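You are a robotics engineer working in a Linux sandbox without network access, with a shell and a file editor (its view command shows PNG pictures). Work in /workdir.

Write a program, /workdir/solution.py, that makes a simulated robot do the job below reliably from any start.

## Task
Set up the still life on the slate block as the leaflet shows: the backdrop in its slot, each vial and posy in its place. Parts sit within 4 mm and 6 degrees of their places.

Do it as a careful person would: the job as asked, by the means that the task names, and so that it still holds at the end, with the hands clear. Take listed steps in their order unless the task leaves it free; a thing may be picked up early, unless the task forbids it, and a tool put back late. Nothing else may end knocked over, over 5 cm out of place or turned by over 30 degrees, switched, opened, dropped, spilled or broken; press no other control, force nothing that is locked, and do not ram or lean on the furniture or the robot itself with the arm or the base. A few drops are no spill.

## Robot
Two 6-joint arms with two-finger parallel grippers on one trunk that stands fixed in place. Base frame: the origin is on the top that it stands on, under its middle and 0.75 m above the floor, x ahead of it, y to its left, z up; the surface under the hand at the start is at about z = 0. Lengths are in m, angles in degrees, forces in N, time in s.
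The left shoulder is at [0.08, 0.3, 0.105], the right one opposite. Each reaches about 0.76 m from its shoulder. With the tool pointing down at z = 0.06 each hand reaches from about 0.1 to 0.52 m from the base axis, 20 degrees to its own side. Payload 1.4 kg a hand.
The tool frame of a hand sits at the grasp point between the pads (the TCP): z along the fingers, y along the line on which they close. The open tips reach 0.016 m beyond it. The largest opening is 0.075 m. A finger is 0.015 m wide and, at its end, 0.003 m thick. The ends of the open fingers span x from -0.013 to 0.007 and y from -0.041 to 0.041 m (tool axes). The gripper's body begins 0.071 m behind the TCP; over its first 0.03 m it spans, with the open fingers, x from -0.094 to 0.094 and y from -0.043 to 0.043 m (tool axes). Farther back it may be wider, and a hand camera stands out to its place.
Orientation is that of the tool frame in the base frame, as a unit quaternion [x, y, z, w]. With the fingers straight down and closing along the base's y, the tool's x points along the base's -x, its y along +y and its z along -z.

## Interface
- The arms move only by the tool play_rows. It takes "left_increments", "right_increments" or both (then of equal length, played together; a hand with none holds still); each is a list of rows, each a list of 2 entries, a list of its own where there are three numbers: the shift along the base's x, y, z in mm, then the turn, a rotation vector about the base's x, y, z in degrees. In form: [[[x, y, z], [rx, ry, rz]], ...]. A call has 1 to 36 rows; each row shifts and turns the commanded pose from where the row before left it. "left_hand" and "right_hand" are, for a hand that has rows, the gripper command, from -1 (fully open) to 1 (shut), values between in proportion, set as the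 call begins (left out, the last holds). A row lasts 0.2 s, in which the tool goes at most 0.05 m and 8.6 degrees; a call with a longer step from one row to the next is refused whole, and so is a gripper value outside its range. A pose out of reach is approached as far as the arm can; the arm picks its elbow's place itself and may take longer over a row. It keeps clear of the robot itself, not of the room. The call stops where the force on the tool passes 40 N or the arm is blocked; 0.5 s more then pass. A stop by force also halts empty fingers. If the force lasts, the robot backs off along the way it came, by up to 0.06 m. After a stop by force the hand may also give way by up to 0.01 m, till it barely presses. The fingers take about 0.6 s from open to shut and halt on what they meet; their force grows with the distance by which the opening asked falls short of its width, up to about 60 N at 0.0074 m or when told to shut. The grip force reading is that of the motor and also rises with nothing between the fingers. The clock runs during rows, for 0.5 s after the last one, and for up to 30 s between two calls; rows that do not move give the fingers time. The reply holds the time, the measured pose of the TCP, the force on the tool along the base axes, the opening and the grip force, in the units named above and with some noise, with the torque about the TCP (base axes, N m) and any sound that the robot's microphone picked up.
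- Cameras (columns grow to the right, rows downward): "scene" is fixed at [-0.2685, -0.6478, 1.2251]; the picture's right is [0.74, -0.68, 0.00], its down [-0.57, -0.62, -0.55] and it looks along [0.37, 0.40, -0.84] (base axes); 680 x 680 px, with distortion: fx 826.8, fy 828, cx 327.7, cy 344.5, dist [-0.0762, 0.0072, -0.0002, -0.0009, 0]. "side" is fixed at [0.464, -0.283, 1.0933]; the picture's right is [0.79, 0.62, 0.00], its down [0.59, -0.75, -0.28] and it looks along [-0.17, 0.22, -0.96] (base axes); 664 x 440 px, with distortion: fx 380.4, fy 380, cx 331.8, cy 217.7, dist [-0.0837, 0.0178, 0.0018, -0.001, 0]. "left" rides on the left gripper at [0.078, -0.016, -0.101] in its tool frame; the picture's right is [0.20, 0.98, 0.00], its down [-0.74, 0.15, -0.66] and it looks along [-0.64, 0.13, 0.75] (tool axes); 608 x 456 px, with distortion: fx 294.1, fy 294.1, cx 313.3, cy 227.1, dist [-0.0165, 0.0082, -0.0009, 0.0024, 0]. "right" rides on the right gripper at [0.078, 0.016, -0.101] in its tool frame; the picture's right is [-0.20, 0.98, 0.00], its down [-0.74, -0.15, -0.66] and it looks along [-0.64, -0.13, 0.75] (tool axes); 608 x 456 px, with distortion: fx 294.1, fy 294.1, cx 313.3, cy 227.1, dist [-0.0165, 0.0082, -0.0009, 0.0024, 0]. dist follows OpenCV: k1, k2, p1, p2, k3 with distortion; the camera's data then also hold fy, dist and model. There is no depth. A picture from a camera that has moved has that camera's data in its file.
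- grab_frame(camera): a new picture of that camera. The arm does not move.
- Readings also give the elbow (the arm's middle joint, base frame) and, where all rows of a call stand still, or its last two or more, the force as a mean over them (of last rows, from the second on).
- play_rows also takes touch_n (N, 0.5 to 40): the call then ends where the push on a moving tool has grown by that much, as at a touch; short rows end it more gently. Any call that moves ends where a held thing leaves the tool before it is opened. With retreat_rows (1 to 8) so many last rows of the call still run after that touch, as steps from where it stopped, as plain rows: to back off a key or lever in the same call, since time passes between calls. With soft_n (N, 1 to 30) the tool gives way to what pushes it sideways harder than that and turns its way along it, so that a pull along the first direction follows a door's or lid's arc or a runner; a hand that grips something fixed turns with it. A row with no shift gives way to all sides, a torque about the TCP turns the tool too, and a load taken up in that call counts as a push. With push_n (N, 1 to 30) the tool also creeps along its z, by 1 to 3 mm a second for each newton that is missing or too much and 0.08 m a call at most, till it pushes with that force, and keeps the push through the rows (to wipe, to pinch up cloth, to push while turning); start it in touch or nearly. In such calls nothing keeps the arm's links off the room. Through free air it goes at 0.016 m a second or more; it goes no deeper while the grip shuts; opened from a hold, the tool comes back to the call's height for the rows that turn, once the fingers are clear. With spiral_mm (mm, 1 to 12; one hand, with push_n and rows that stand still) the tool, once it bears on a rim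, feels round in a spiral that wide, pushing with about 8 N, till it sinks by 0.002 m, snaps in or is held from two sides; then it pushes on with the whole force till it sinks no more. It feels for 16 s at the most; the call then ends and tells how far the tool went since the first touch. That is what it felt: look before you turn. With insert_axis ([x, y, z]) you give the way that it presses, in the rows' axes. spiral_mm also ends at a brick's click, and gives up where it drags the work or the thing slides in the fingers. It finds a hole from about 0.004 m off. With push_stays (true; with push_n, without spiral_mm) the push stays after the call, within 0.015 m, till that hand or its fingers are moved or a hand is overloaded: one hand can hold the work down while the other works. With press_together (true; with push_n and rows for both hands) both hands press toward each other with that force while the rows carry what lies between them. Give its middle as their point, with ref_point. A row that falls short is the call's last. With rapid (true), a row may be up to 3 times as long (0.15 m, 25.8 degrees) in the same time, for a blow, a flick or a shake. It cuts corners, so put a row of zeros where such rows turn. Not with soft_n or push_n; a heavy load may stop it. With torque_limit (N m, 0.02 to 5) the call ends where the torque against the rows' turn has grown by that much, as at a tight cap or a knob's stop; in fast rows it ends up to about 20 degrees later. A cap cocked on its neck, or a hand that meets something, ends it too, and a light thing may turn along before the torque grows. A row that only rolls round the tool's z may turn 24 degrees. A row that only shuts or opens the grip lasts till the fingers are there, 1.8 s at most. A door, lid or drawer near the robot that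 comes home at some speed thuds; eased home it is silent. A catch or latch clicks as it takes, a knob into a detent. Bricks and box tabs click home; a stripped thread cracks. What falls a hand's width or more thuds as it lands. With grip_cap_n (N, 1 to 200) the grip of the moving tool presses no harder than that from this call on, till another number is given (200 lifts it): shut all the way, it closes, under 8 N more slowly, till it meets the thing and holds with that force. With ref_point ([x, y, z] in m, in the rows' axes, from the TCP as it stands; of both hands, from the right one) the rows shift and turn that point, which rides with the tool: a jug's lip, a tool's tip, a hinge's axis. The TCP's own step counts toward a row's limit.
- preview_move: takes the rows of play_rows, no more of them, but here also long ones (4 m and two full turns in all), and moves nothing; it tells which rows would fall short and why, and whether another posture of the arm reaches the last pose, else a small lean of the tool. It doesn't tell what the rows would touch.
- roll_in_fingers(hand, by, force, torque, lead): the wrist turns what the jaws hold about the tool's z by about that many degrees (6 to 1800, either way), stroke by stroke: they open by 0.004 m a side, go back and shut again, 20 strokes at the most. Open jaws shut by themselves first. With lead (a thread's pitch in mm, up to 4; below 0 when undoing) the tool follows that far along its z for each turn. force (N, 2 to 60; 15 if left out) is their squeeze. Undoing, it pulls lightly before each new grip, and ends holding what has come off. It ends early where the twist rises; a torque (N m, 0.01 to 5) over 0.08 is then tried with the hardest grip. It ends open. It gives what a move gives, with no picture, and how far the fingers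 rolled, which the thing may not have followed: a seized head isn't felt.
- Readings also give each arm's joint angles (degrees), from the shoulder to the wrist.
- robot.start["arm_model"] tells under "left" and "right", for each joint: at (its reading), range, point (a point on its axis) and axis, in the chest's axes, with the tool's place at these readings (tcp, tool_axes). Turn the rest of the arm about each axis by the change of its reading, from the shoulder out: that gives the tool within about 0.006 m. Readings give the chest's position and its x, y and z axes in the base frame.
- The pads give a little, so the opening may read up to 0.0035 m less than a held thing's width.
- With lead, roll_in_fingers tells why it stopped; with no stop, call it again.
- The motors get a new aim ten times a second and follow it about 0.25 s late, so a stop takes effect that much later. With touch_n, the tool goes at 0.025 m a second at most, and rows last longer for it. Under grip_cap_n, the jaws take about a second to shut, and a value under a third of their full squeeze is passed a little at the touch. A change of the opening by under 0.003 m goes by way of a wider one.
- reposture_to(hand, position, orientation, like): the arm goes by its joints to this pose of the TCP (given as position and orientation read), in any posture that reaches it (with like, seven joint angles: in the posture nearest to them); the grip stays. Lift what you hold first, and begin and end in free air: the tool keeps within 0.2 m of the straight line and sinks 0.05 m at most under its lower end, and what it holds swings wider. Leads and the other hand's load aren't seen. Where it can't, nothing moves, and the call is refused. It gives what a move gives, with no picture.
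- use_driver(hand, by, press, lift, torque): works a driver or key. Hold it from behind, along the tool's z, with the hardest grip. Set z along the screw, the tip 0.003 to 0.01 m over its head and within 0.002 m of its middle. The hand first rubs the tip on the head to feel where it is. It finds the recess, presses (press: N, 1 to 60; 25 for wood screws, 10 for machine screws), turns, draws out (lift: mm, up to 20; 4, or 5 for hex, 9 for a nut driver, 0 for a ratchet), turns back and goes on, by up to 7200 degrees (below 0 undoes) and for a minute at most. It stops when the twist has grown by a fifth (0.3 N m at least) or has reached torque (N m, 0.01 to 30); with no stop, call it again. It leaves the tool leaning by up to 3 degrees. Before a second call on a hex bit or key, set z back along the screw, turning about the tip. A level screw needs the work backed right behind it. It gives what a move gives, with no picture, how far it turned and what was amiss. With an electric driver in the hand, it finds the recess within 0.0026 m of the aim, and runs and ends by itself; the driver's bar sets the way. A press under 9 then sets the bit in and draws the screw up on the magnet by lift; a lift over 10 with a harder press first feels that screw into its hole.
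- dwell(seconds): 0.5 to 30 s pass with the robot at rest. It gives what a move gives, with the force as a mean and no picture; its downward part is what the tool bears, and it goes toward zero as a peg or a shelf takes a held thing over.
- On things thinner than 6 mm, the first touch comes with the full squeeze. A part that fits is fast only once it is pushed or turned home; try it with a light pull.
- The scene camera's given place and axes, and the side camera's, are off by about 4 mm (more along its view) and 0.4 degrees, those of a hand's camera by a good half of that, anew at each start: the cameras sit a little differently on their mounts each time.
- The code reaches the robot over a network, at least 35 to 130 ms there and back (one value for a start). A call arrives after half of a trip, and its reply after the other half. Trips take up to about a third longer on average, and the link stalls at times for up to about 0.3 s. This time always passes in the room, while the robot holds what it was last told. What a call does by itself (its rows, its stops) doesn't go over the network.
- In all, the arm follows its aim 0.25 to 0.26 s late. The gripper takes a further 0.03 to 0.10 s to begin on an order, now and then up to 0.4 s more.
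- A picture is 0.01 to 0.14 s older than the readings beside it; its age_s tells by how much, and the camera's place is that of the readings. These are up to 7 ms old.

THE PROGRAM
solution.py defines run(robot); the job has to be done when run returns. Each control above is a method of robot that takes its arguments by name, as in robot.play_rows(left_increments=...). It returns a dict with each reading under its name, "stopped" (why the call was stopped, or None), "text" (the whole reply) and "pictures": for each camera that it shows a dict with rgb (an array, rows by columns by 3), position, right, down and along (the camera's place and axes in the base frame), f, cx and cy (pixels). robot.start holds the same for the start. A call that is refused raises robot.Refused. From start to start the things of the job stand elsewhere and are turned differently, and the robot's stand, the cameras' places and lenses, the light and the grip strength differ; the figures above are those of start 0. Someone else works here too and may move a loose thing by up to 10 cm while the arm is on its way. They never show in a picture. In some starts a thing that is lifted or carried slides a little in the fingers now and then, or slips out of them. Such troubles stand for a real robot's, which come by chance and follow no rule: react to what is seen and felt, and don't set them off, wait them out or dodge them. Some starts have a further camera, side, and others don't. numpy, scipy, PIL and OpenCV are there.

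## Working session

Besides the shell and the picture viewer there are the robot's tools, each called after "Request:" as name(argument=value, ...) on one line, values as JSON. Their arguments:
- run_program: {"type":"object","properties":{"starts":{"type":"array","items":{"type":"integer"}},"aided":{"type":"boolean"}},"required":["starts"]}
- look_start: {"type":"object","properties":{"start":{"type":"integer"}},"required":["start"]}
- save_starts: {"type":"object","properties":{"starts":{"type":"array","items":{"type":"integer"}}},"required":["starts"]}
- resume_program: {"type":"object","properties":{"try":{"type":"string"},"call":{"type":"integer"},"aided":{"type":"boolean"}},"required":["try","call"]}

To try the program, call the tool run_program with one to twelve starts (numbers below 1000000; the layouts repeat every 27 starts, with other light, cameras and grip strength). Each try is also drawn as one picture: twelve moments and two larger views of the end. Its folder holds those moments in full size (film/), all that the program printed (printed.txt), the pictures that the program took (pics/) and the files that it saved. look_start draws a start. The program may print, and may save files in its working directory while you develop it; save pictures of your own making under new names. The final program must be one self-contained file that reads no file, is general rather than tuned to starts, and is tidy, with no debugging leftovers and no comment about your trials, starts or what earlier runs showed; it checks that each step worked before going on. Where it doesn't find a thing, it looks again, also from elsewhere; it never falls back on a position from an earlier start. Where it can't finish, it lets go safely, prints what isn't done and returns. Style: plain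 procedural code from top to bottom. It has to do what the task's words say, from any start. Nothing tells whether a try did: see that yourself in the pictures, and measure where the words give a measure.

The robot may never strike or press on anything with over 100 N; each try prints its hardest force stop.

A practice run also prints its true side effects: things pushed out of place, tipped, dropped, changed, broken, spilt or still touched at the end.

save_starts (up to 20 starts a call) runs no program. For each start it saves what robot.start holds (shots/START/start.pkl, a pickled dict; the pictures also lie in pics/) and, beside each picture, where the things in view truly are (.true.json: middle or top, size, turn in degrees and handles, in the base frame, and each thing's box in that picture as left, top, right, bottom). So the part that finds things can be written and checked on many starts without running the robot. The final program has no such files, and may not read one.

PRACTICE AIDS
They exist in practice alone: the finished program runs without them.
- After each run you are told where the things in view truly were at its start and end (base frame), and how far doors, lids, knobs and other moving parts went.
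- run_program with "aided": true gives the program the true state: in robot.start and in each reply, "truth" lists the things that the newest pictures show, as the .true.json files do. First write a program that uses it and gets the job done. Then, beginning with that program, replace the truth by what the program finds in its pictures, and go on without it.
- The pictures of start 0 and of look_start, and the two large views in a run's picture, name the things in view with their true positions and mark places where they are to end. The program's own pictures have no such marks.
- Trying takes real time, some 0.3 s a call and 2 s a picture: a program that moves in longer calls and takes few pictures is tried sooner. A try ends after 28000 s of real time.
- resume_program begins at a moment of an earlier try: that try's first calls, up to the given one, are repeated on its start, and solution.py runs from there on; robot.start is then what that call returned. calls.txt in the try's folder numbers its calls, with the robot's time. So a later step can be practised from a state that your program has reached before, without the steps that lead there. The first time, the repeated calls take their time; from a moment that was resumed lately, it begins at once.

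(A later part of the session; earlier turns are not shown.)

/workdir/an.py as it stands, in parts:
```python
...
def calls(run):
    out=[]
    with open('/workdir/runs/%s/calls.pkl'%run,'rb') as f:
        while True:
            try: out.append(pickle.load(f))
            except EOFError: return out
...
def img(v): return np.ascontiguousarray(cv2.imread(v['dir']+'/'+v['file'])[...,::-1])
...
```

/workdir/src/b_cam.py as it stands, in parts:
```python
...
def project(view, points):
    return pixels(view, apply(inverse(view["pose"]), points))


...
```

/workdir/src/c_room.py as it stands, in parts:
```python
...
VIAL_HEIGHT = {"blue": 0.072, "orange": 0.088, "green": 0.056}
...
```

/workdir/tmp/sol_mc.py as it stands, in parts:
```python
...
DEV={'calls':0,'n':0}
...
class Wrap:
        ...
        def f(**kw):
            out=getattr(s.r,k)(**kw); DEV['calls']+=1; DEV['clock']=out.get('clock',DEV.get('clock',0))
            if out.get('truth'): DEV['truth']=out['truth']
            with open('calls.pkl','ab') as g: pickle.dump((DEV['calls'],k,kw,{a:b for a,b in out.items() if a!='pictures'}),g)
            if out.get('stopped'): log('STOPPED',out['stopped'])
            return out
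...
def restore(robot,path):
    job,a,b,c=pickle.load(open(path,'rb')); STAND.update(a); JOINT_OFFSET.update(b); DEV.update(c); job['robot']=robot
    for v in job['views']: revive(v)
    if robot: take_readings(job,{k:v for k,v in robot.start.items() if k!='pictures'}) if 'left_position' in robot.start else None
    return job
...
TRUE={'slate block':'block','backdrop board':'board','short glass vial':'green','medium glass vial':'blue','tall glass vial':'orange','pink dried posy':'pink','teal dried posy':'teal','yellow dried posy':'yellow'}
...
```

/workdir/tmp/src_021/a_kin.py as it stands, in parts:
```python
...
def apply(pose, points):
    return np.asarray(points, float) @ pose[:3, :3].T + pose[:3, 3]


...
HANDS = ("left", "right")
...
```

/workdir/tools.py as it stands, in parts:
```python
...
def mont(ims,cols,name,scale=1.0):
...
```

```bash
cd /workdir && cat an.py dev.py tmp/d.sh tmp/x9.py res.py ed.py; ls runs | tail -20; ls runs/023* | head -40; df -h . | tail -1
```

```text
import sys,os,glob; sys.path[:0]=['/workdir']
from tools import load,true_world,perr,mont,read_joints,NAMES
import re as _re
for _f in sorted(glob.glob('/workdir/src/[a-z]_*.py')): exec(compile(_re.sub(r'^from [a-z]_\w+ import \*','',open(_f).read(),flags=_re.M),_f,'exec'))
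exec(open('/workdir/dev.py').read())
os.makedirs('/workdir/tmp/dry',exist_ok=True); os.chdir('/workdir/tmp/dry')
def calls(run):
    out=[]
    with open('/workdir/runs/%s/calls.pkl'%run,'rb') as f:
        while True:
            try: out.append(pickle.load(f))
            except EOFError: return out
def getjob(run,tag='end'): return restore(None,sorted(glob.glob('/workdir/runs/%s/job_*%s*.pkl'%(run,tag)))[-1])
def img(v): return np.ascontiguousarray(cv2.imread(v['dir']+'/'+v['file'])[...,::-1])
def overlay(v,name,pose,size=300,text='',bl=()):
    S=fine_outline(name,pose,v); P=np.vstack([s[0] for s in S]); uv=project(v,apply(pose,P)); im=img(v)
    ok=(uv>0).all(1)&(uv<im.shape[1::-1]).all(1)
    if not ok.any(): return np.zeros((size,size,3),np.uint8)
    c=(uv[ok].min(0)+uv[ok].max(0))/2; r=max((uv[ok].max(0)-uv[ok].min(0)).max()*.6,15); k=size/2/r
    A=np.array([[k,0,size/2-k*c[0]],[0,k,size/2-k*c[1]]]); out=cv2.warpAffine(im,A,(size,size),flags=cv2.INTER_CUBIC)
    if 'rgb' not in v: revive(v)
    _,e,_,seen,found=trace(v,inverse(v['pose'])@pose,S,2)
    seen&=in_sight(v['pose'][:3,3],apply(pose,P),bl,(P[:,2]>.031)&(name=='block'))
    for p,q,s,f in zip(uv[ok],e[ok],seen[ok],found[ok]):
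        col=(0,0,255) if not s else (0,255,0) if f and np.linalg.norm(p-q)<.9 else (255,0,0)
        cv2.circle(out,tuple(np.round((A@np.r_[p,1])*8).astype(int).tolist()),8,col,-1,cv2.LINE_AA,3)
    cv2.putText(out,text,(2,12),0,.42,(255,255,0),1); return out
import resource, pickle, time, os, traceback
np.set_printoptions(precision=2,suppress=True,linewidth=190)
DEV={'calls':0,'n':0}
def log(*a):
    with open('dev.txt','a') as f: print('[%d %.0fs cpu%.0f]'%(DEV['calls'],DEV.get('clock',0),time.process_time()),*a,file=f)
class Wrap:
    def __init__(s,r): s.r=r; s.start=r.start; s.Refused=r.Refused
    def __getattr__(s,k):
        def f(**kw):
            out=getattr(s.r,k)(**kw); DEV['calls']+=1; DEV['clock']=out.get('clock',DEV.get('clock',0))
            if out.get('truth'): DEV['truth']=out['truth']
            with open('calls.pkl','ab') as g: pickle.dump((DEV['calls'],k,kw,{a:b for a,b in out.items() if a!='pictures'}),g)
            if out.get('stopped'): log('STOPPED',out['stopped'])
            return out
        return f
_make_view=make_view
def make_view(name,picture):
    v=_make_view(name,picture); DEV['n']+=1; os.makedirs('v',exist_ok=True)
    v['file']='v/%03d_%s.png'%(DEV['n'],name); v['call']=DEV['calls']; v['dir']=os.getcwd()
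    cv2.imwrite(v['file'],np.asarray(picture['rgb'],np.uint8)[...,::-1]); return v
_mask=mask_robot
def mask_robot(view,joints,widths,mount):
    view['robot']=(dict(joints),dict(widths),mount); _mask(view,joints,widths,mount); DEV.setdefault('views',[]).append(view)
def save(job,tag):
    maps=[(v,{k:v.pop(k) for k in('rgb','free') if k in v}) for v in DEV['views']]
    pickle.dump(({k:x for k,x in job.items() if k!='robot'},STAND,JOINT_OFFSET,DEV),open('job_%03d_%s.pkl'%(DEV['calls'],tag),'wb'))
    for v,m in maps: v.update(m)
    log('saved',tag,'MB',resource.getrusage(0).ru_maxrss//1024)
def revive(v):
    v['rgb']=cv2.imread(v['dir']+'/'+v['file'])[...,::-1].copy(); v['number']=next(VIEW_NUMBERS); _mask(v,*v['robot'])
def restore(robot,path):
    job,a,b,c=pickle.load(open(path,'rb')); STAND.update(a); JOINT_OFFSET.update(b); DEV.update(c); job['robot']=robot
    for v in job['views']: revive(v)
    if robot: take_readings(job,{k:v for k,v in robot.start.items() if k!='pictures'}) if 'left_position' in robot.start else None
    return job
_sight=sight
def sight(job,view,name):
    n=len(job.get('log',[])); r=_sight(job,view,name)
    if len(job.get('log',[]))>n:
        f=job['log'][-1][2]; f['verdict']=r
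        with open('sight.txt','a') as g: print(DEV['calls'],view['file'],name,r,f['hits'],f['visible'],file=g)
    return r
MM=np.array([1e3]*3+[57.3]*3)
def mm(a,b): return np.r_[(a-b)[:3,3]*1e3,np.degrees(turn_vector(a[:3,:3]@b[:3,:3].T))].round(1)
def gs(g): return '(%d,%d,%d)'%(g[0,3]*1000,g[2,3]*1000,round(np.degrees(np.arctan2(g[0,2],-g[2,2]))))
TRUE={'slate block':'block','backdrop board':'board','short glass vial':'green','medium glass vial':'blue','tall glass vial':'orange','pink dried posy':'pink','teal dried posy':'teal','yellow dried posy':'yellow'}
def _true(name):
    T={TRUE.get(t['name']):t for t in DEV.get('truth',[])}
    if 'block' in T: DEV['tblock']=T['block']
    if name not in T or 'tblock' not in DEV: return None
    b=DEV['tblock']; return apply(inverse(flat_frame(*b['centre'][:2],np.radians(b['yaw']))),T[name]['centre']),T[name].get('tilt')
def true_offset(name):
    t=_true(name)
    return t and '%s tilt %s'%(((t[0]-apply(place_of(name,np.eye(4)),middle_of(name)))*1000).round(1),t[1])
def true_error(job,name):
    t=_true(name)
    return t and '%s tilt %.1f/%s'%(((apply(inverse(job['world']['block'])@job['world'][name],middle_of(name))-t[0])*1000).round(1),np.degrees(np.arccos(min(1,job['world'][name][2,2]))),t[1])
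awk -v a=$2 -v b=$3 '{n=substr($1,2)+0} n>=a&&n<=b' /workdir/runs/$1/dev.txt | grep -v "bystander\|saved\|inspect" | grep -E "${4:-.}" | sed 's/ cpu[0-9]*//; s/  */ /g' | cut -c1-${5:-230}
# dev only: lets one vial and one posy fall in transit, to exercise the recovery
import re as _re
_m=_re.search(r'start(\d+)',os.getcwd()); _n=int(_m[1]) if _m else int.from_bytes(os.urandom(2),'big')
_r=np.random.default_rng(_n); DROP={VIALS[_r.integers(3)],POSIES[_r.integers(3)]} if _n>=108 else set()
_travel=travel
def travel(job,hand,goal):
    name=job['held'].get(hand,[None])[0]
    if name in DROP:
        DROP.discard(name); P=clear_way(job,hand,goal,.035); k=max(1,int(len(P)*_r.uniform(0,1)))
        follow(job,hand,P[:k]); log('DROP',name,os.getcwd()[-12:],(tool_of(job,hand)[:3,3]*1000).round())
        set_fingers(job,hand,.034,4); set_fingers(job,hand,0.0,6)
        if len(P[k:]): follow(job,hand,P[k:])
        carry_along(job,hand)
    _travel(job,hand,goal)
RESUME='/workdir/runs/020_start50/job_326_trouble.pkl'
def begin(robot):
    job=restore(robot,RESUME); job['adrift']={'right'}; return job
def survey(job): raise RuntimeError('resumed')
def sub(f,*pairs):
    s=open('/workdir/src/'+f).read()
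    for a,b in pairs:
        assert s.count(a)>=1,(f,a); s=s.replace(a,b)
    open('/workdir/src/'+f,'w').write(s)
def fn(f,name,text):
    s=open('/workdir/src/'+f).read()+'\n\n'
    i=s.index('\ndef '+name+'(')+1; j=s.index('\n\n\n',i)+3
    s=s[:i]+(text.strip('\n')+'\n\n\n' if text.strip() else '')+s[j:]
    open('/workdir/src/'+f,'w').write(s.rstrip('\n')+'\n')
020_start56
021_start50
022_start104
022_start105
022_start107
022_start70
022_start81
022_start83
022_start85
022_start88
022_start95
023_start109
023_start113
023_start114
023_start120
023_start123
023_start126
023_start133
023_start70
023_start83
runs/023_start109:
calls.pkl
calls.txt
dev.txt
film
film.png
job_059_cal.pkl
job_086_board.pkl
job_151_blue.pkl
job_215_green.pkl
job_246_trouble.pkl
job_256_trouble.pkl
job_257_trouble.pkl
job_258_trouble.pkl
job_259_trouble.pkl
job_260_trouble.pkl
job_261_trouble.pkl
job_262_trouble.pkl
job_263_trouble.pkl
job_264_trouble.pkl
job_265_end.pkl
job_265_trouble.pkl
pics
printed.txt
sight.txt
solution.py
v

runs/023_start113:
calls.pkl
calls.txt
dev.txt
film
film.png
job_059_cal.pkl
job_083_board.pkl
job_220_trouble.pkl
job_255_blue.pkl
job_294_orange.pkl
job_333_green.pkl
/dev/vda        252G   21G   61G  25% /
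```

```bash
cd /workdir && sh tmp/d.sh 023_start114 0 400 "blue|DROP|TROUBLE" 200 | head -50; cat tmp/ov2.py; ls runs/023_start114 | head -60 | tr '\n' ' '
```

```text
[20 29s] try blue [193. -49. 0.] [0. 0. 1.] [1, 1, 1, 0, 0, 0, 0, 1, 1, 1, 1, 0]
[157 347s] PLAN blue 0.019 right (-2,61,-30) None
[172 386s] gripped blue change [-0. 0. -0. -0. 0. -0.] width 0.0186 miss [-0.1 0.5 1.1 0.3 0.2 0.2]
[174 390s] DROP blue 023_start114 [283. -14. 168.]
[177 401s] TROUBLE the right hand has no hold of the blue vial ['work_on', 'bring', 'set_in', 'approach', 'travel', 'carry_along'] 
[182 403s] try blue [310. 4. 10.] [ 1. -0.06 0. ] [1, 1, 0, 0]
[182 403s] try blue [382. 0. 10.] [-1. 0.06 -0. ] [1, 1, 0, 0]
[182 403s] try blue [364. 6. 0.] [0. 0. 1.] [-1, 0, 0, 0]
[182 403s] FOUND blue [377.38 0.54 9.13] [-1. 0.06 -0. ] true err [-1.9 1.7 -1. ] tilt 90.2/90
[186 413s] confirmed blue true err [-1.9 1.6 -1.3] tilt 90.4/90
[277 610s] PLAN blue 0.002 right (-1,57,60) None
[295 656s] gripped blue change [-0. 0. -0. 0. 0.1 -0. ] width 0.019 miss [ 1. -0.6 5.3 -0.2 -0.8 -0.2]
[304 671s] measured blue 1 in tool [ 0.3 -0.27 2.62 0.12 0.31 -0.16] sd [1.84 0.43 3.11 0.62 3.46 0.5 ] firm true err [2.5 0.5 0.2] tilt 0.8/179
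[309 689s] OFFER blue 1 (8, 0) -1.0 [-0.8 -0.2 4.8] [ 0.9 -1.3 -0.6] [-0.3 -1.8 -2.5] [ 0.3 -0.4 -12.1] true off [ 0.1 -0.2 10. ] tilt 179
[317 700s] wide blue [-0.05 0.21 -1.05 0.05 0.07 -0. ] True
[317 700s] REVIEW blue 1 [-0.1 0.1 -0.7] true [ 0.1 -0.2 0. ] tilt 180
[335 734s] DROP pink 023_start114 [ 526. -440. 155.]
[338 743s] TROUBLE the right hand has no hold of the pink posy ['work_on', 'bring', 'put_down', 'approach', 'travel', 'carry_along'] 
# python tmp/ov2.py RUN:jobtag:name:view,view ...   overlays of logged fits
exec(open('/workdir/an.py').read())
ims=[]
for a in sys.argv[1:]:
    run,tag,name,vs=a.split(':'); job=restore(None,sorted(glob.glob('/workdir/runs/%s/job_*%s*.pkl'%(run,tag)))[0])
    for k in vs.split(','):
        v=DEV['views'][int(k)-1]
        f=sorted([f for n,w,f in job['log'] if n==name and w is v],key=lambda f:-f['hits'])
        ims.append(overlay(v,name,f[0]['pose'] if f else job['world'][name],420,'%s %s %s %s'%(run[4:],k,v['name'],'%d/%d'%(f[0]['hits'],f[0]['visible']) if f else '-')))
mont(ims,3,'ov.png')
calls.pkl calls.txt dev.txt film film.png job_061_cal.pkl job_1004_yellow.pkl job_1015_yellow.pkl job_1021_trouble.pkl job_106_board.pkl job_1086_yellow.pkl job_1100_yellow.pkl job_1112_yellow.pkl job_1122_yellow.pkl job_1128_trouble.pkl job_1194_yellow.pkl job_1217_yellow.pkl job_1228_yellow.pkl job_1238_yellow.pkl job_1250_trouble.pkl job_1281_end.pkl job_177_trouble.pkl job_211_green.pkl job_252_orange.pkl job_263_orange.pkl job_304_blue.pkl job_338_trouble.pkl job_415_pink.pkl job_495_teal.pkl job_570_yellow.pkl job_595_yellow.pkl job_604_yellow.pkl job_613_yellow.pkl job_619_trouble.pkl job_643_yellow.pkl job_652_yellow.pkl job_665_yellow.pkl job_671_trouble.pkl job_697_yellow.pkl job_706_yellow.pkl job_715_yellow.pkl job_721_trouble.pkl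 job_734_yellow.pkl job_743_yellow.pkl job_752_yellow.pkl job_758_trouble.pkl job_783_yellow.pkl job_794_yellow.pkl job_804_yellow.pkl job_810_trouble.pkl job_835_yellow.pkl job_844_yellow.pkl job_853_yellow.pkl job_860_trouble.pkl job_887_yellow.pkl job_896_yellow.pkl job_908_yellow.pkl job_914_trouble.pkl job_939_yellow.pkl job_950_yellow.pkl 
```

```bash
cd /workdir && cat > tmp/t60.py <<'E'
exec(open('/workdir/an.py').read())
def crop(v,name,pose,size=300,text=''):
    P=apply(pose,[[0,0,0],[0,0,VIAL_HEIGHT[name]]]); uv=project(v,P); im=img(v)
    if not ((uv>0).all() and (uv<im.shape[1::-1]).all()): return None
    c=uv.mean(0); r=max(np.linalg.norm(uv[0]-uv[1])*.75,20); k=size/2/r
    A=np.array([[k,0,size/2-k*c[0]],[0,k,size/2-k*c[1]]]); out=cv2.warpAffine(im,A,(size,size),flags=cv2.INTER_CUBIC)
    cv2.putText(out,text,(2,12),0,.42,(255,255,0),1)
    m=(A@np.r_[uv[1]+(uv[1]-uv[0])*.2,1]).astype(int); cv2.circle(out,tuple(m.tolist()),3,(255,0,0),-1); return out
ims=[]
for run,tag,name,c0,c1 in (('023_start114','211_green','blue',178,211),('023_start109','256_trouble','orange',246,300),('023_start120','end','blue',0,0),('023_start133','end','orange',0,0)):
    job=restore(None,sorted(glob.glob('/workdir/runs/%s/job_*%s*.pkl'%(run,tag)))[0])
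    n=0
    for v in job['views'][::-1]:
        if any(a==name and w is v and f.get('verdict')==1 and abs(f['pose'][2,2])<.5 for a,w,f in job['log']) and n<5:
            im=crop(v,name,job['world'][name],text='%s %s %s'%(run[4:],v['call'],v['name']))
            if im is not None: ims.append(im); n+=1
    ims+=[np.zeros((300,300,3),np.uint8)]*(5-n)
    print(run,name,job['world'][name][:3,3],job['world'][name][:3,2],[t for t in DEV['truth'] if TRUE.get(t['name'])==name])
mont(ims,5,'ov.png')
E
python tmp/t60.py | cut -c1-400; ls tmp/ov.png tmp/dry/ov.png
```

```text
023_start114 blue [0.38 0.   0.01] [-1.    0.07  0.01] [{'name': 'medium glass vial', 'centre': [0.339, 0.003, 0.01], 'size': [0.02, 0.02, 0.072], 'yaw': -93.0, 'tilt': 90, 'foot_top_z': [-0.003, 0.023]}]
023_start109 orange [0.41 0.01 0.01] [-0.7   0.71  0.01] [{'name': 'tall glass vial', 'centre': [0.381, 0.038, 0.01], 'size': [0.02, 0.02, 0.088], 'yaw': 44.0, 'tilt': 90, 'foot_top_z': [-0.004, 0.024]}]
023_start120 blue [ 0.21 -0.19  0.01] [-0.99 -0.17 -0.  ] [{'name': 'medium glass vial', 'centre': [0.167, -0.195, 0.01], 'size': [0.02, 0.02, 0.072], 'yaw': 100.0, 'tilt': 90, 'foot_top_z': [0.0, 0.02]}]
023_start133 orange [ 0.48 -0.11  0.01] [ 0.45 -0.89 -0.  ] [{'name': 'tall glass vial', 'centre': [0.506, -0.147, 0.01], 'size': [0.02, 0.02, 0.088], 'yaw': -154.0, 'tilt': 90, 'foot_top_z': [-0.003, 0.023]}]
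tmp/ov.pngls: cannot access 'tmp/dry/ov.png': No such file or directory
```

View /workdir/tmp/ov.png

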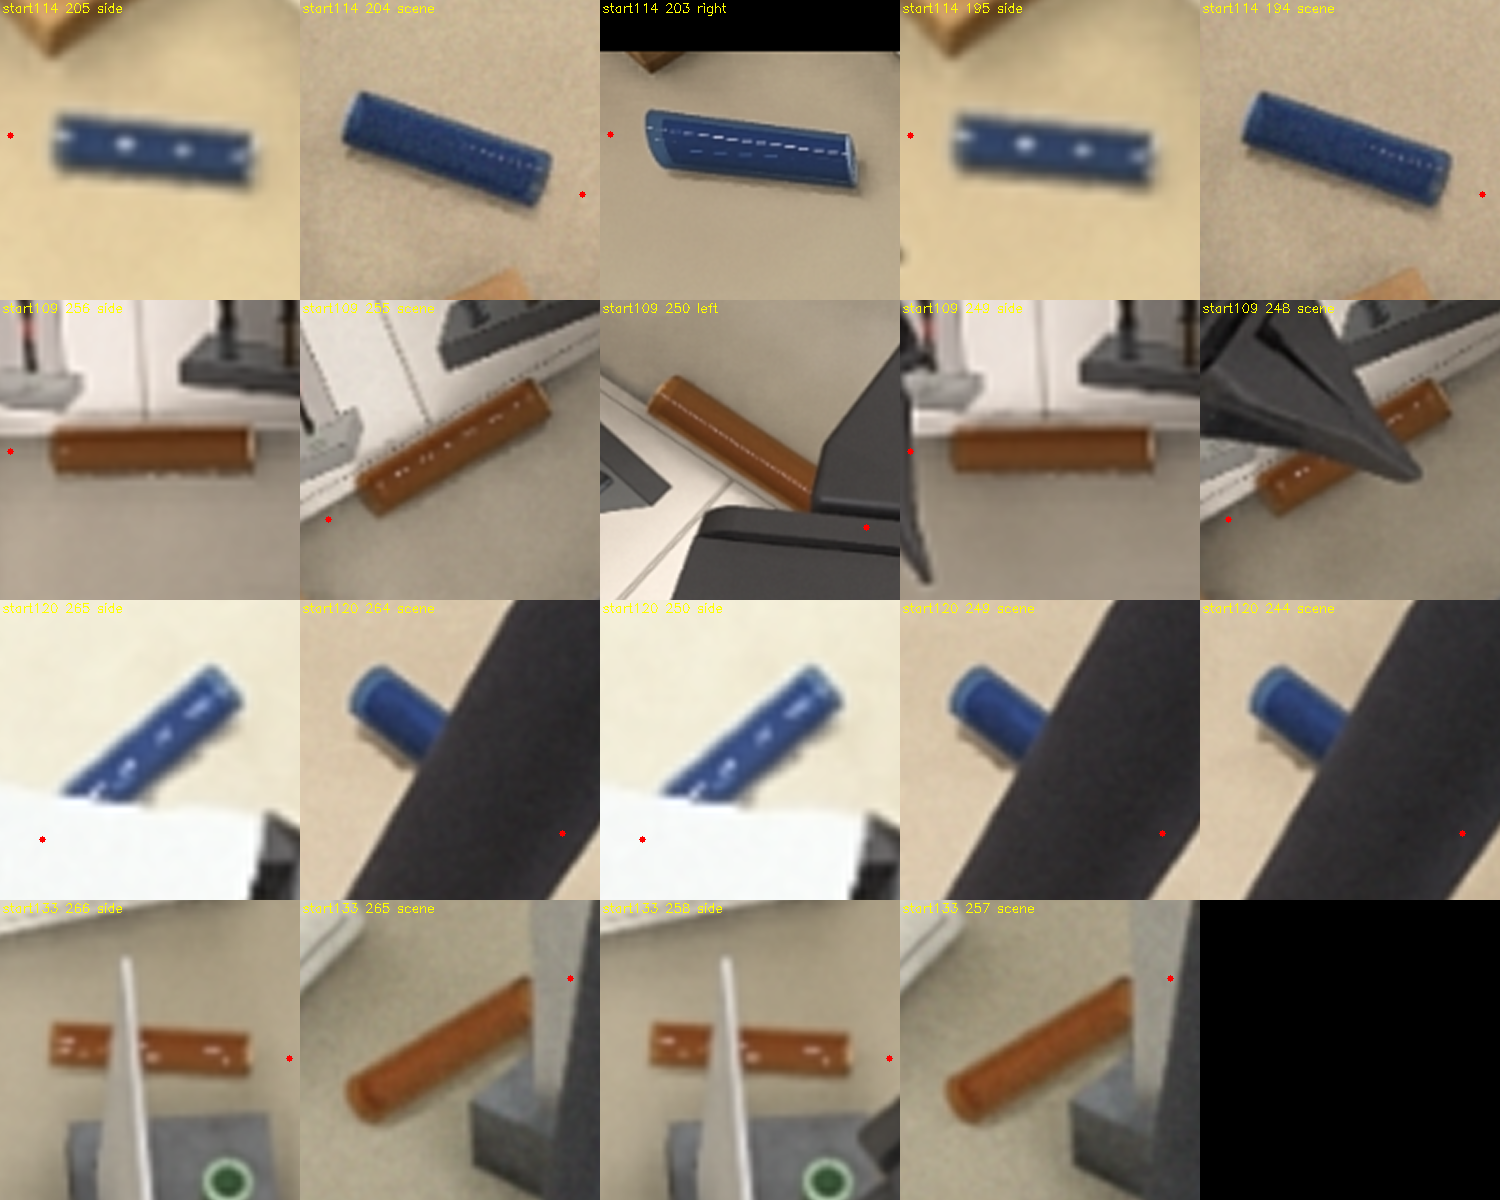

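```bash
cd /workdir && grep -H "no hold" runs/0{13,14,15,16,17,18,19,20,21}*/dev.txt | sed 's/runs.//; s/.dev.txt//; s/ cpu[0-9]*//' | cut -c1-190; grep -H "no hold" runs/022*/printed.txt; echo; sh tmp/d.sh 023_start123 0 2000 "yellow|DROP|TROUBLE" 220 | head -40
```

```text
014_start6:[472 926s] TROUBLE the right hand has no hold of the pink posy ['work_on', 'bring', 'reach_and_grip', 'carry_along']
019_start37:[168 373s] TROUBLE the right hand has no hold of the blue vial ['work_on', 'straighten', 'reach_and_grip', 'carry_along'] 
019_start43:[139 308s] TROUBLE the left hand has no hold of the board ['work_on', 'bring', 'set_in', 'lower', 'balance', 'settle', 'carry_along'] 
020_start50:[326 643s] TROUBLE the right hand has no hold of the teal posy ['work_on', 'bring', 'put_down', 'approach', 'travel', 'carry_along'] 

[20 29s] try yellow [ 271. -176. 20.] [-0.07 -1. 0. ] [1, 1, 1, 1, 1, 0, 0, 1, 1, 0, 1, 1]
[180 385s] DROP blue 023_start123 [280. -21. 88.]
[183 396s] TROUBLE the left hand has no hold of the blue vial ['work_on', 'bring', 'set_in', 'approach', 'travel', 'carry_along'] 
[349 687s] DROP pink 023_start123 [ 363. -183. 133.]
[352 699s] TROUBLE the right hand has no hold of the pink posy ['work_on', 'bring', 'set_in', 'approach', 'travel', 'carry_along'] 
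[530 1056s] PLAN yellow 0.013 right (-6,102,100) [ 0.23 -0.13 0.01]
[544 1083s] gripped yellow change [ 0. 0. -0. 0. -0. 0.] width 0.0054 miss [-0.6 0.7 -0.3 0.1 0.2 0. ]
[557 1105s] measured yellow 3 in tool [-1.97 0.74 0.59 -0.02 3.34 0.13] sd [4.93 0.41 1.26 0.68 0.53 0.29] firm true err [-2.5 -0.6 -1.1] tilt 88.6/89
[570 1129s] confirmed yellow true err [-0.9 1.2 -0.6] tilt 85.1/85
[570 1129s] PLAN yellow 0.013 left (4,109,-42) None
[584 1155s] gripped yellow change [ 0.3 0.6 -0. 0. -0. 0. ] width 0.0061 miss [-0.3 -0.9 1.4 -0.4 0. -0.1]
[600 1186s] measured yellow -1 in tool [-19.33 -0.95 -18.21 -0.93 38.71 -0.93] sd [6.32 0.97 6.53 0.67 2.18 0.68] SLID true err [ 3. -39.7 40.1] tilt 40.8/112
[604 1186s] measured yellow -1 in tool [-26.01 -0.26 -5.1 -0.28 42.38 -0.26] sd [13.14 1.48 9.06 0.85 2.99 0.86] SLID true err [ 3.5 -35.9 26.5] tilt 44.5/112
[620 1231s] measured yellow -4 in tool [0. 0. 0. 0. 0. 0.] sd [8. 1. 8. 0.69 5.73 0.69] firm true err [12.7 -4.6 34.3] tilt 3.6/111
[632 1250s] measured yellow -1 in tool [-29.51 -1.23 -0.38 0.12 51.68 0.05] sd [8.17 0.9 8.32 0.7 1.33 0.75] SLID true err [ 29.9 -17. 20.1] tilt 55.3/111
[632 1250s] PLAN yellow 0.014 left held None
[648 1287s] measured yellow -1 in tool [-17.16 -0.95 -15.68 -0.64 24.09 -0.66] sd [6.36 0.96 4.76 0.67 2.24 0.67] SLID true err [ 7.5 -34. 41.5] tilt 23.6/115
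[652 1287s] measured yellow 1 in tool [-35.03 -2.99 -19.14 -0.1 62.34 -0.34] sd [10.1 1.02 11. 0.71 4.95 0.74] SLID true err [ 4. -49.5 37.6] tilt 61.8/115
[652 1287s] TROUBLE no grip brings the yellow posy to its place ['work_on', 'bring'] 
[656 1304s] TROUBLE the yellow posy doesn't come free ['recover', 'back_off', 'rise'] 
[658 1307s] TROUBLE the yellow posy doesn't come free ['recover', 'back_off', 'rise'] 
[660 1310s] TROUBLE the yellow posy doesn't come free ['recover', 'back_off', 'rise'] 
[662 1313s] TROUBLE the yellow posy doesn't come free ['recover', 'back_off', 'rise'] 
[664 1316s] TROUBLE the yellow posy doesn't come free ['recover', 'back_off', 'rise'] 
[666 1319s] TROUBLE the yellow posy doesn't come free ['recover', 'back_off', 'rise'] 
[668 1322s] TROUBLE the yellow posy doesn't come free ['recover', 'back_off', 'rise'] 
[670 1325s] TROUBLE the yellow posy doesn't come free ['recover', 'back_off', 'rise'] 
[672 1328s] TROUBLE the yellow posy doesn't come free ['recover', 'back_off', 'rise'] 
[674 1331s] TROUBLE the yellow posy doesn't come free ['recover', 'back_off', 'rise'] 
[675 1332s] TROUBLE the yellow posy doesn't come free ['put_away', 'back_off', 'rise'] 
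[675 1332s] TROUBLE the yellow posy can't be put down there ['put_away', 'put_down'] 
[675 1332s] TROUBLE the yellow posy can't be put down there ['put_away', 'put_down'] 
[675 1332s] END ('board', '[5.9 3.9 5. ] tilt 4') ('blue', '[-0.1 0.8 0. ] tilt 0') ('orange', '[0.2 0.1 0. ] tilt 0') ('green', '[-0.4 -0.1 -0. ] tilt 0') ('yellow', '[-25.1 40.8 112. ] tilt 111') ('teal', '[0.6 1. 0. ]grep: runs/015*/dev.txt: No such file or directory
```

```bash
cd /workdir && grep -H "SLID" runs/0{16,17,18,19,20,21,23}*/dev.txt | sed 's/runs.//; s/.dev.txt//; s/ cpu[0-9]*//; s/  */ /g; s/ sd .*SLID//' | awk '{k=$1; sub(/:.*/,"",k); k=k" "$4; if(!(k in s)){s[k]=1; print}}' | cut -c1-170; cat tmp/t53.py
```

```text
020_start43:[412 826s] measured teal 1 in tool [-4.03 -0.06 -9.33 0.01 0.81 0.01] true err [ 2.5 -9.1 1.3] tilt 0.6/0
020_start43:[560 1074s] measured pink 2 in tool [ 0.61 0.05 5.19 0.01 -10.36 0.03] true err [ 1.3 5.4 -3.4] tilt 10.5/0
020_start45:[86 212s] measured board 3 in tool [ 9.91 0.25 1.59 -0.63 17.56 -0.34] true err [-0.2 -0.6 0.3] tilt 18.6/18
020_start45:[389 772s] measured pink 4 in tool [-0.22 0. 0.73 0.01 -4.64 0.01] true err [ 0.5 0.9 -0.5] tilt 4.8/5
023_start109:[86 221s] measured board 3 in tool [-4.61 0.24 4.06 -0.1 0.07 -0.44] true err [ 0.9 -0.2 0.2] tilt 0.6/1
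023_start113:[83 197s] measured board 3 in tool [ 4.38 -0.6 4.66 -0.19 -0.64 -0.02] true err [-0.2 -0.2 0.5] tilt 0.4/0
023_start114:[774 1705s] measured yellow 7 in tool [ 1.6 -0.05 -1.43 0.08 -6.81 0.1 ] true err [-0.2 0.8 0.2] tilt 30.0/30
023_start123:[600 1186s] measured yellow -1 in tool [-19.33 -0.95 -18.21 -0.93 38.71 -0.93] true err [ 3. -39.7 40.1] tilt 40.8/112
023_start126:[88 227s] measured board 3 in tool [-1.5 0.24 2.06 -0.14 3.35 -0.03] true err [-0.4 0.3 0.2] tilt 4.5/4
023_start70:[488 981s] measured teal 2 in tool [-0.4 2.14 1.59 0.03 5.83 0.28] true err [ 3.6 1.8 -0.5] tilt 91.1/91
023_start83:[90 238s] measured board 2 in tool [ 3.25 1.2 6.05 -0.28 5.72 -1.11] true err [10.4 -0.3 -6.5] tilt 6.3/0
exec(open('/workdir/an.py').read())
run,a,b=sys.argv[1],int(sys.argv[2]),int(sys.argv[3]); names=sys.argv[4].split(',')
for n,k,kw,out in calls(run):
    if out.get('truth'): DEV['truth']=out['truth']; _true('block')
    h=[h for h in HANDS if h+'_increments' in kw]
    if a<=n<=b and h:
        h=h[0]; print(n,h[0],len(kw[h+'_increments']),'w',out[h+'_width'],(np.array(out[h+'_position'])*1e3).round(),np.round(out[h+'_joint angles']),'F',np.round(out[h+'_contact_force']),*[true_offset(x) for x in names],'OOR' if 'out of reach' in out['text'] else '')
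```

```bash
cd /workdir && python tmp/t53.py 023_start123 578 680 yellow,board | sed 's/  */ /g' | cut -c1-210; python tmp/t53.py 020_start50 318 327 teal | sed 's/  */ /g' | cut -c1-200; sh tmp/d.sh 020_start50 295 327 "teal" 200
```

```text
581 l 12 w 0.0323 [278. -22. 18.] [ 45. 21. 0. 108. 36. 50. -63.] F [ 2. -1. 0.] [ 155.8 245.2 -103. ] tilt 85 [-0.3 0.3 0. ] tilt 0 
582 l 13 w 0.0323 [278. -24. 18.] [ 45. 21. 0. 108. 36. 51. -63.] F [ 0. -0. -0.] [ 155.8 245.2 -103. ] tilt 85 [-0.3 0.3 0. ] tilt 0 
583 l 1 w 0.0156 [277. -24. 18.] [ 45. 21. 0. 108. 36. 51. -63.] F [0. 0. 0.] [ 155.8 245.2 -103. ] tilt 85 [-0.3 0.3 0. ] tilt 0 
584 l 4 w 0.0061 [278. -23. 18.] [ 45. 21. 0. 108. 36. 51. -63.] F [-0. 0. -0.] [ 155.8 245.2 -103. ] tilt 85 [-0.3 0.3 0. ] tilt 0 
585 l 9 w 0.0061 [279. -23. 48.] [ 45. 19. 0. 104. 42. 51. -63.] F [-0. -0. -0.] [154.9 245.6 -73. ] tilt 85 [-0.3 0.3 0. ] tilt 0 
586 l 21 w 0.0061 [418. 50. 267.] [ 22. -4. 0. 103. 18. 64. 36.] F [-1. 0. -1.] [ 0.7 237.4 152. ] tilt 99 [-0.3 0.3 0. ] tilt 0 
587 l 21 w 0.0027 [356. 256. 264.] [-22. -8. 0. 101. 68. 38. 57.] F [-0. 0. 0.] [-57.4 45.4 125. ] tilt 111 [-0.3 0.3 0. ] tilt 0 
591 l 15 w 0.0027 [324. 264. 207.] [-25. -8. 0. 110. 81. 48. 86.] F [3. 1. 1.] [-24.4 17.1 57. ] tilt 113 [ 4.2 -6.4 3. ] tilt 4 
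592 r 23 w 0.0245 [490. 103. 211.] [ 28. 50. 0. 43. 39. 13. -68.] F [-0. 0. -0.] [-22.2 17.1 58. ] tilt 113 [ 5.6 -5.9 4. ] tilt 5 
597 r 12 w 0.0245 [427. 173. 267.] [ 38. 42. 0. 49. 38. 18. -114.] F [-2. -1. -0.] [-21.3 16.7 58. ] tilt 112 [ 6.5 -6.3 5. ] tilt 5 
599 r 8 w 0.0245 [417. 164. 292.] [ 43. 34. 0. 49. 45. 40. -102.] F [1. 0. 0.] [-20. 17.2 58. ] tilt 112 [ 7.8 -5.9 6. ] tilt 5 
605 r 26 w 0.0245 [ 268. -291. 296.] [ -0. -36. 0. 98. 69. 86. -1.] F [ 0. -1. -1.] [-17.7 17.2 58. ] tilt 112 [ 8.7 -6.3 7. ] tilt 6 
606 l 34 w 0.0027 [329. 181. 273.] [ 35. -2. 0. 75. 81. 107. -8.] F [ 2. -1. 3.] [ 0.6 105. 126. ] tilt 163 [-0.7 -5.1 0. ] tilt 3 
607 l 34 w 0.0027 [238. 78. 279.] [ 83. -13. 0. 100. 83. 136. -104.] F [ 1. -0. -1.] [136.2 141.2 118. ] tilt 111 [-0.7 -5.1 0. ] tilt 3 
608 r 14 w 0.0245 [ 192. -146. 220.] [ 4. -34. 0. 125. 65. 30. 1.] F [1. 0. 0.] [136.2 141.2 118. ] tilt 111 [-0.7 -5.1 0. ] tilt 3 
613 r 22 w 0.0245 [320. -22. 354.] [ 29. 4. 0. 65. 76. 33. -95.] F [-0. -0. 0.] [136.7 142.1 118. ] tilt 111 [-0.7 -5.1 0. ] tilt 3 
615 r 7 w 0.0245 [349. -46. 302.] [ 20. -1. 0. 88. 59. 22. -98.] F [ 0. -0. 1.] [136.7 142.1 118. ] tilt 111 [-0.7 -5.1 0. ] tilt 3 
617 r 7 w 0.0245 [318. -29. 386.] [ 28. 2. 0. 61. 78. 31. -107.] F [-3. 0. -4.] [136.7 142.1 118. ] tilt 111 [-0.7 -5.1 0. ] tilt 3 
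619 r 22 w 0.0245 [ 118. -110. 216.] [128. -38. 0. 137. 59. 160. -28.] F [1. 1. 0.] [136.7 142.1 119. ] tilt 111 [-0.7 -5.1 0. ] tilt 3 
625 r 12 w 0.0245 [ 158. -114. 238.] [113. -71. 0. 157. 20. 147. -93.] F [-2. 0. 0.] [136.7 142.1 119. ] tilt 111 [-0.7 -5.1 0. ] tilt 3 
627 r 8 w 0.0245 [ 148. -120. 231.] [118. -58. 0. 142. 44. 149. -57.] F [ 2. 1. -1.] [136.7 142.1 119. ] tilt 111 [-0.7 -5.1 0. ] tilt 3 
629 r 22 w 0.0245 [ 258. -104. 292.] [ 10. -14. 0. 104. 62. 10. -34.] F [ 1. -1. 2.] [137.1 143. 119. ] tilt 111 [-0.7 -5.1 0. ] tilt 3 
631 r 13 w 0.0245 [ 259. -119. 216.] [ 5. 3. 0. 113. 76. 10. -12.] F [ 0. 1. -1.] [137.1 143. 119. ] tilt 111 [-0.7 -5.1 0. ] tilt 3 
633 r 18 w 0.0245 [ 267. -292. 296.] [ -1. -35. 0. 98. 69. 86. -1.] F [ 0. -1. -1.] [136.7 142.1 119. ] tilt 111 [-0.7 -5.1 0. ] tilt 3 
634 l 32 w 0.0024 [342. 217. 296.] [ 25. 0. 0. 66. 86. 106. 1.] F [-2. 1. -4.] [-33.1 74.7 151. ] tilt 166 [-0.7 -5.1 0. ] tilt 3 
635 l 32 w 0.0027 [334. 328. 224.] [-33. -6. 0. 99. 85. 58. 88.] F [0. 0. 1.] [-61.4 -42.7 72. ] tilt 122 [-0.7 -5.1 0. ] tilt 3 
639 l 7 w 0.0027 [323. 272. 202.] [-26. -8. 0. 109. 81. 52. 86.] F [2. 4. 1.] [-29.7 6.3 49. ] tilt 116 [3.2 7.5 2. ] tilt 4 
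640 r 30 w 0.0245 [381. 150. 172.] [ 39. 34. 0. 106. -44. 16. -108.] F [-0. 0. 1.] [-28.8 5.9 49. ] tilt 116 [3.7 6.2 2. ] tilt 4 
645 r 12 w 0.0245 [387. 171. 280.] [ 43. 26. 0. 71. 25. 32. -109.] F [ 2. -0. -0.] [-28.4 6.8 50. ] tilt 116 [3.7 6.2 3. ] tilt 4 
647 r 8 w 0.0245 [428. 176. 219.] [ 38. 40. 0. 70. -0. 13. -78.] F [ 0. 0. -0.] [-27.9 7.7 50. ] tilt 115 [5. 6.6 3. ] tilt 4 
654 r 26 w 0.0245 [ 268. -291. 296.] [ -1. -36. 0. 98. 69. 86. -1.] F [ 1. -1. -0.] [-25.2 8.6 51. ] tilt 115 [6.8 5.7 5. ] tilt 5 
655 l 8 w 0.0024 [322. 270. 228.] [-25. -8. 0. 103. 87. 51. 86.] F [ 0. -1. -1.] [-22.6 9.5 75. ] tilt 116 [8.2 1.7 7. ] tilt 5 
656 l 8 w 0.0024 [324. 268. 234.] [-25. -8. 0. 102. 87. 51. 86.] F [-1. -0. -2.] [-24.8 11.7 81. ] tilt 116 [6.4 0.4 5. ] tilt 4 OOR
658 l 8 w 0.0024 [325. 266. 234.] [-24. -8. 0. 102. 87. 51. 86.] F [-1. -1. -1.] [-24.4 12.6 82. ] tilt 116 [5.9 1.7 5. ] tilt 3 OOR
660 l 8 w 0.0024 [326. 265. 238.] [-24. -8. 0. 101. 87. 50. 86.] F [-2. -0. -2.] [-25.3 15.3 85. ] tilt 115 [5. 2.1 4. ] tilt 3 OOR
662 l 8 w 0.0024 [327. 262. 240.] [-24. -8. 0. 101. 87. 50. 87.] F [-2. 0. -2.] [-24.5 19.4 87. ] tilt 115 [5.9 3.9 5. ] tilt 4 OOR
664 l 7 w 0.0024 [329. 259. 244.] [-23. -7. 0. 100. 87. 49. 87.] F [-1. -2. -2.] [-23.6 23.4 92. ] tilt 114 [5.9 3.9 5. ] tilt 4 OOR
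666 l 8 w 0.0024 [329. 257. 246.] [-23. -7. 0. 100. 87. 49. 88.] F [-2. -1. -3.] [-24.1 24.7 93. ] tilt 114 [5.9 3.9 5. ] tilt 4 OOR
668 l 8 w 0.0024 [331. 255. 249.] [-22. -7. 0. 100. 87. 48. 88.] F [-2. -0. -2.] [-23.6 27.9 97. ] tilt 113 [5.9 3.9 5. ] tilt 4 OOR
670 l 8 w 0.0024 [332. 253. 253.] [-22. -7. 0. 99. 87. 47. 88.] F [-2. -1. -2.] [-24.1 31.4 101. ] tilt 113 [5.9 3.9 5. ] tilt 4 OOR
672 l 8 w 0.0024 [333. 250. 255.] [-21. -7. 0. 99. 87. 47. 89.] F [-2. -1. -2.] [-23.7 34.6 104. ] tilt 112 [5.9 3.9 5. ] tilt 4 OOR
674 l 8 w 0.0024 [335. 248. 259.] [-21. -7. 0. 98. 87. 46. 90.] F [-2. -1. -2.] [-24.2 38.1 108. ] tilt 112 [5.9 3.9 5. ] tilt 4 OOR
675 l 8 w 0.0024 [337. 245. 262.] [-20. -7. 0. 97. 87. 46. 90.] F [-2. -0. -3.] [-25.1 40.8 112. ] tilt 111 [5.9 3.9 5. ] tilt 4 OOR
320 r 7 w 0.0317 [ 392. -406. 28.] [-19. 19. 0. 103. 51. 98. 51.] F [0. 0. 0.] [ 93.8 -343.6 -98. ] tilt 90 
321 r 13 w 0.0317 [ 392. -406. 28.] [-19. 19. 0. 103. 50. 98. 51.] F [-1. -1. 0.] [ 93.8 -343.6 -98. ] tilt 90 
322 r 1 w 0.0179 [ 393. -405. 28.] [-19. 19. 0. 103. 50. 98. 51.] F [ 0. 0. -0.] [ 93.8 -343.6 -98. ] tilt 90 
323 r 4 w 0.0058 [ 393. -405. 28.] [-19. 19. 0. 103. 50. 98. 51.] F [-2. 0. 1.] [ 93.8 -343.6 -98. ] tilt 90 
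324 r 9 w 0.0058 [ 392. -406. 56.] [-19. 18. 0. 98. 57. 98. 51.] F [ 1. 0. -0.] [ 93.8 -343.6 -70. ] tilt 90 
325 r 28 w 0.0058 [ 454. -118. 192.] [ 26. 17. 0. 72. 61. 84. -41.] F [ 1. 1. -1.] [184. -58.3 66. ] tilt 75 
326 r 27 w 0.0 [233. 89. 128.] [ 62. 27. 0. 70. 78. 66. -108.] F [ 0. -1. -2.] [ 108.6 88.8 -103. ] tilt 85 
[308 593s] PLAN teal 0.013 right (-6,102,100) [0.31 0.12 0.01]
[323 628s] gripped teal change [ 0. -0.2 0. -0. -0. -0. ] width 0.0058 miss [-0.1 0.8 0.5 -0. -0. -0. ]
[326 643s] TROUBLE the right hand has no hold of the teal posy ['work_on', 'bring', 'put_down', 'approach', 'travel', 'carry_along'] 
```

```bash
cd /workdir && cat > tmp/t61.py <<'E'
exec(open('/workdir/an.py').read())
res={'posy':[],'vial':[],'board':[]}
for d in sorted(glob.glob('/workdir/runs/0*/calls.pkl')):
    run=d.split('/')[-2]
    if run<'019' : continue
    w0={}; 
    for n,k,kw,out in calls(run):
        for h in HANDS:
            if h+'_increments' not in kw: continue
            w=out[h+'_width']
            if h+'_hand' in kw:
                if h in w0:
                    a=w0.pop(h); kind='posy' if a[0]==12 else 'vial' if a[2]>.01 else 'board'
                    if len(a)>4: res[kind].append((round((min(a[2:])-a[2])*1e3,1),round((max(a[2:])-a[2])*1e3,1),round(a[2]*1e3,1),run[1:3]+'_'+run[9:],a[1]))
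                if kw[h+'_hand']==1: w0[h]=[kw.get('grip_cap_n'),n,w]
            elif h in w0: w0[h].append(w)
for k,v in res.items():
    print(k,len(v),'start widths',np.percentile([x[2] for x in v],[0,5,50,95,100])); print(sorted(v)[:16]); print(sorted(v,key=lambda x:-x[1])[:5])
E
python tmp/t61.py
```

```text
posy 132 start widths [ 4.4   4.8   5.45  6.64 10.9 ]
[(-5.8, 0.0, 5.8, '20_50', 323), (-1.4, 0.0, 10.6, '19_36', 533), (-1.1, 0.0, 6.5, '19_40', 372), (-0.9, 0.0, 10.9, '19_37', 390), (-0.7, 0.0, 6.6, '23_113', 396), (-0.4, 0.0, 6.3, '20_46', 352), (-0.4, 0.0, 7.0, '19_40', 512), (-0.3, 0.0, 5.4, '20_47', 339), (-0.3, 0.0, 6.8, '23_70', 432), (-0.2, 0.0, 5.9, '20_48', 345), (-0.2, 0.0, 6.4, '23_114', 362), (-0.1, 0.0, 5.6, '19_29', 495), (0.0, 0.0, 5.2, '20_46', 434), (0.0, 0.0, 5.3, '19_29', 517), (0.0, 0.0, 5.3, '23_113', 473), (0.0, 0.0, 5.4, '19_40', 242)]
[(0.0, 1.6, 5.1, '20_50', 279), (0.0, 1.5, 5.0, '23_70', 300), (0.0, 1.1, 4.4, '19_36', 466), (0.0, 1.0, 4.7, '19_39', 397), (0.0, 1.0, 4.8, '20_47', 272)]
vial 83 start widths [18.1  18.31 18.8  19.   19.1 ]
[(-0.7, 0.0, 18.9, '20_50', 240), (-0.6, 0.0, 19.0, '23_123', 262), (-0.5, 0.0, 18.9, '20_45', 160), (-0.5, 0.0, 18.9, '20_45', 241), (-0.4, 0.0, 18.4, '23_123', 223), (-0.4, 0.0, 18.6, '20_50', 168), (-0.3, 0.0, 18.7, '23_123', 302), (-0.3, 0.0, 18.7, '23_70', 147), (-0.3, 0.0, 18.9, '19_32', 209), (-0.3, 0.0, 18.9, '19_36', 153), (-0.3, 0.0, 18.9, '20_45', 199), (-0.3, 0.0, 18.9, '20_50', 204), (-0.3, 0.0, 18.9, '23_83', 231), (-0.3, 0.0, 19.0, '19_39', 194), (-0.3, 0.0, 19.0, '23_123', 178), (-0.2, 0.0, 18.4, '23_114', 240)]
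[(0.0, 0.4, 18.7, '23_133', 210), (-0.1, 0.0, 18.6, '19_29', 216), (-0.1, 0.0, 18.6, '19_29', 251), (0.0, 0.0, 18.8, '19_29', 286), (0.0, 0.0, 18.9, '19_32', 131)]
board 50 start widths [0.  1.9 2.1 2.2 2.2]
[(-0.2, 0.0, 2.1, '20_56', 101), (0.0, 0.0, 0.0, '23_120', 163), (0.0, 0.0, 1.9, '19_40', 73), (0.0, 0.0, 1.9, '19_44', 75), (0.0, 0.0, 1.9, '20_46', 74), (0.0, 0.0, 1.9, '20_50', 72), (0.0, 0.0, 1.9, '20_56', 74), (0.0, 0.0, 1.9, '20_56', 183), (0.0, 0.0, 2.0, '19_37', 76), (0.0, 0.0, 2.0, '19_42', 76), (0.0, 0.0, 2.0, '19_43', 95), (0.0, 0.0, 2.0, '19_43', 160), (0.0, 0.0, 2.0, '20_47', 74), (0.0, 0.0, 2.0, '20_47', 93), (0.0, 0.0, 2.0, '23_123', 83), (0.0, 0.0, 2.1, '19_29', 77)]
[(0.0, 0.3, 1.9, '19_44', 94), (0.0, 0.0, 2.1, '19_29', 77), (0.0, 0.0, 2.1, '19_29', 150), (0.0, 0.0, 2.1, '19_29', 323), (0.0, 0.0, 2.1, '19_32', 72)]
```

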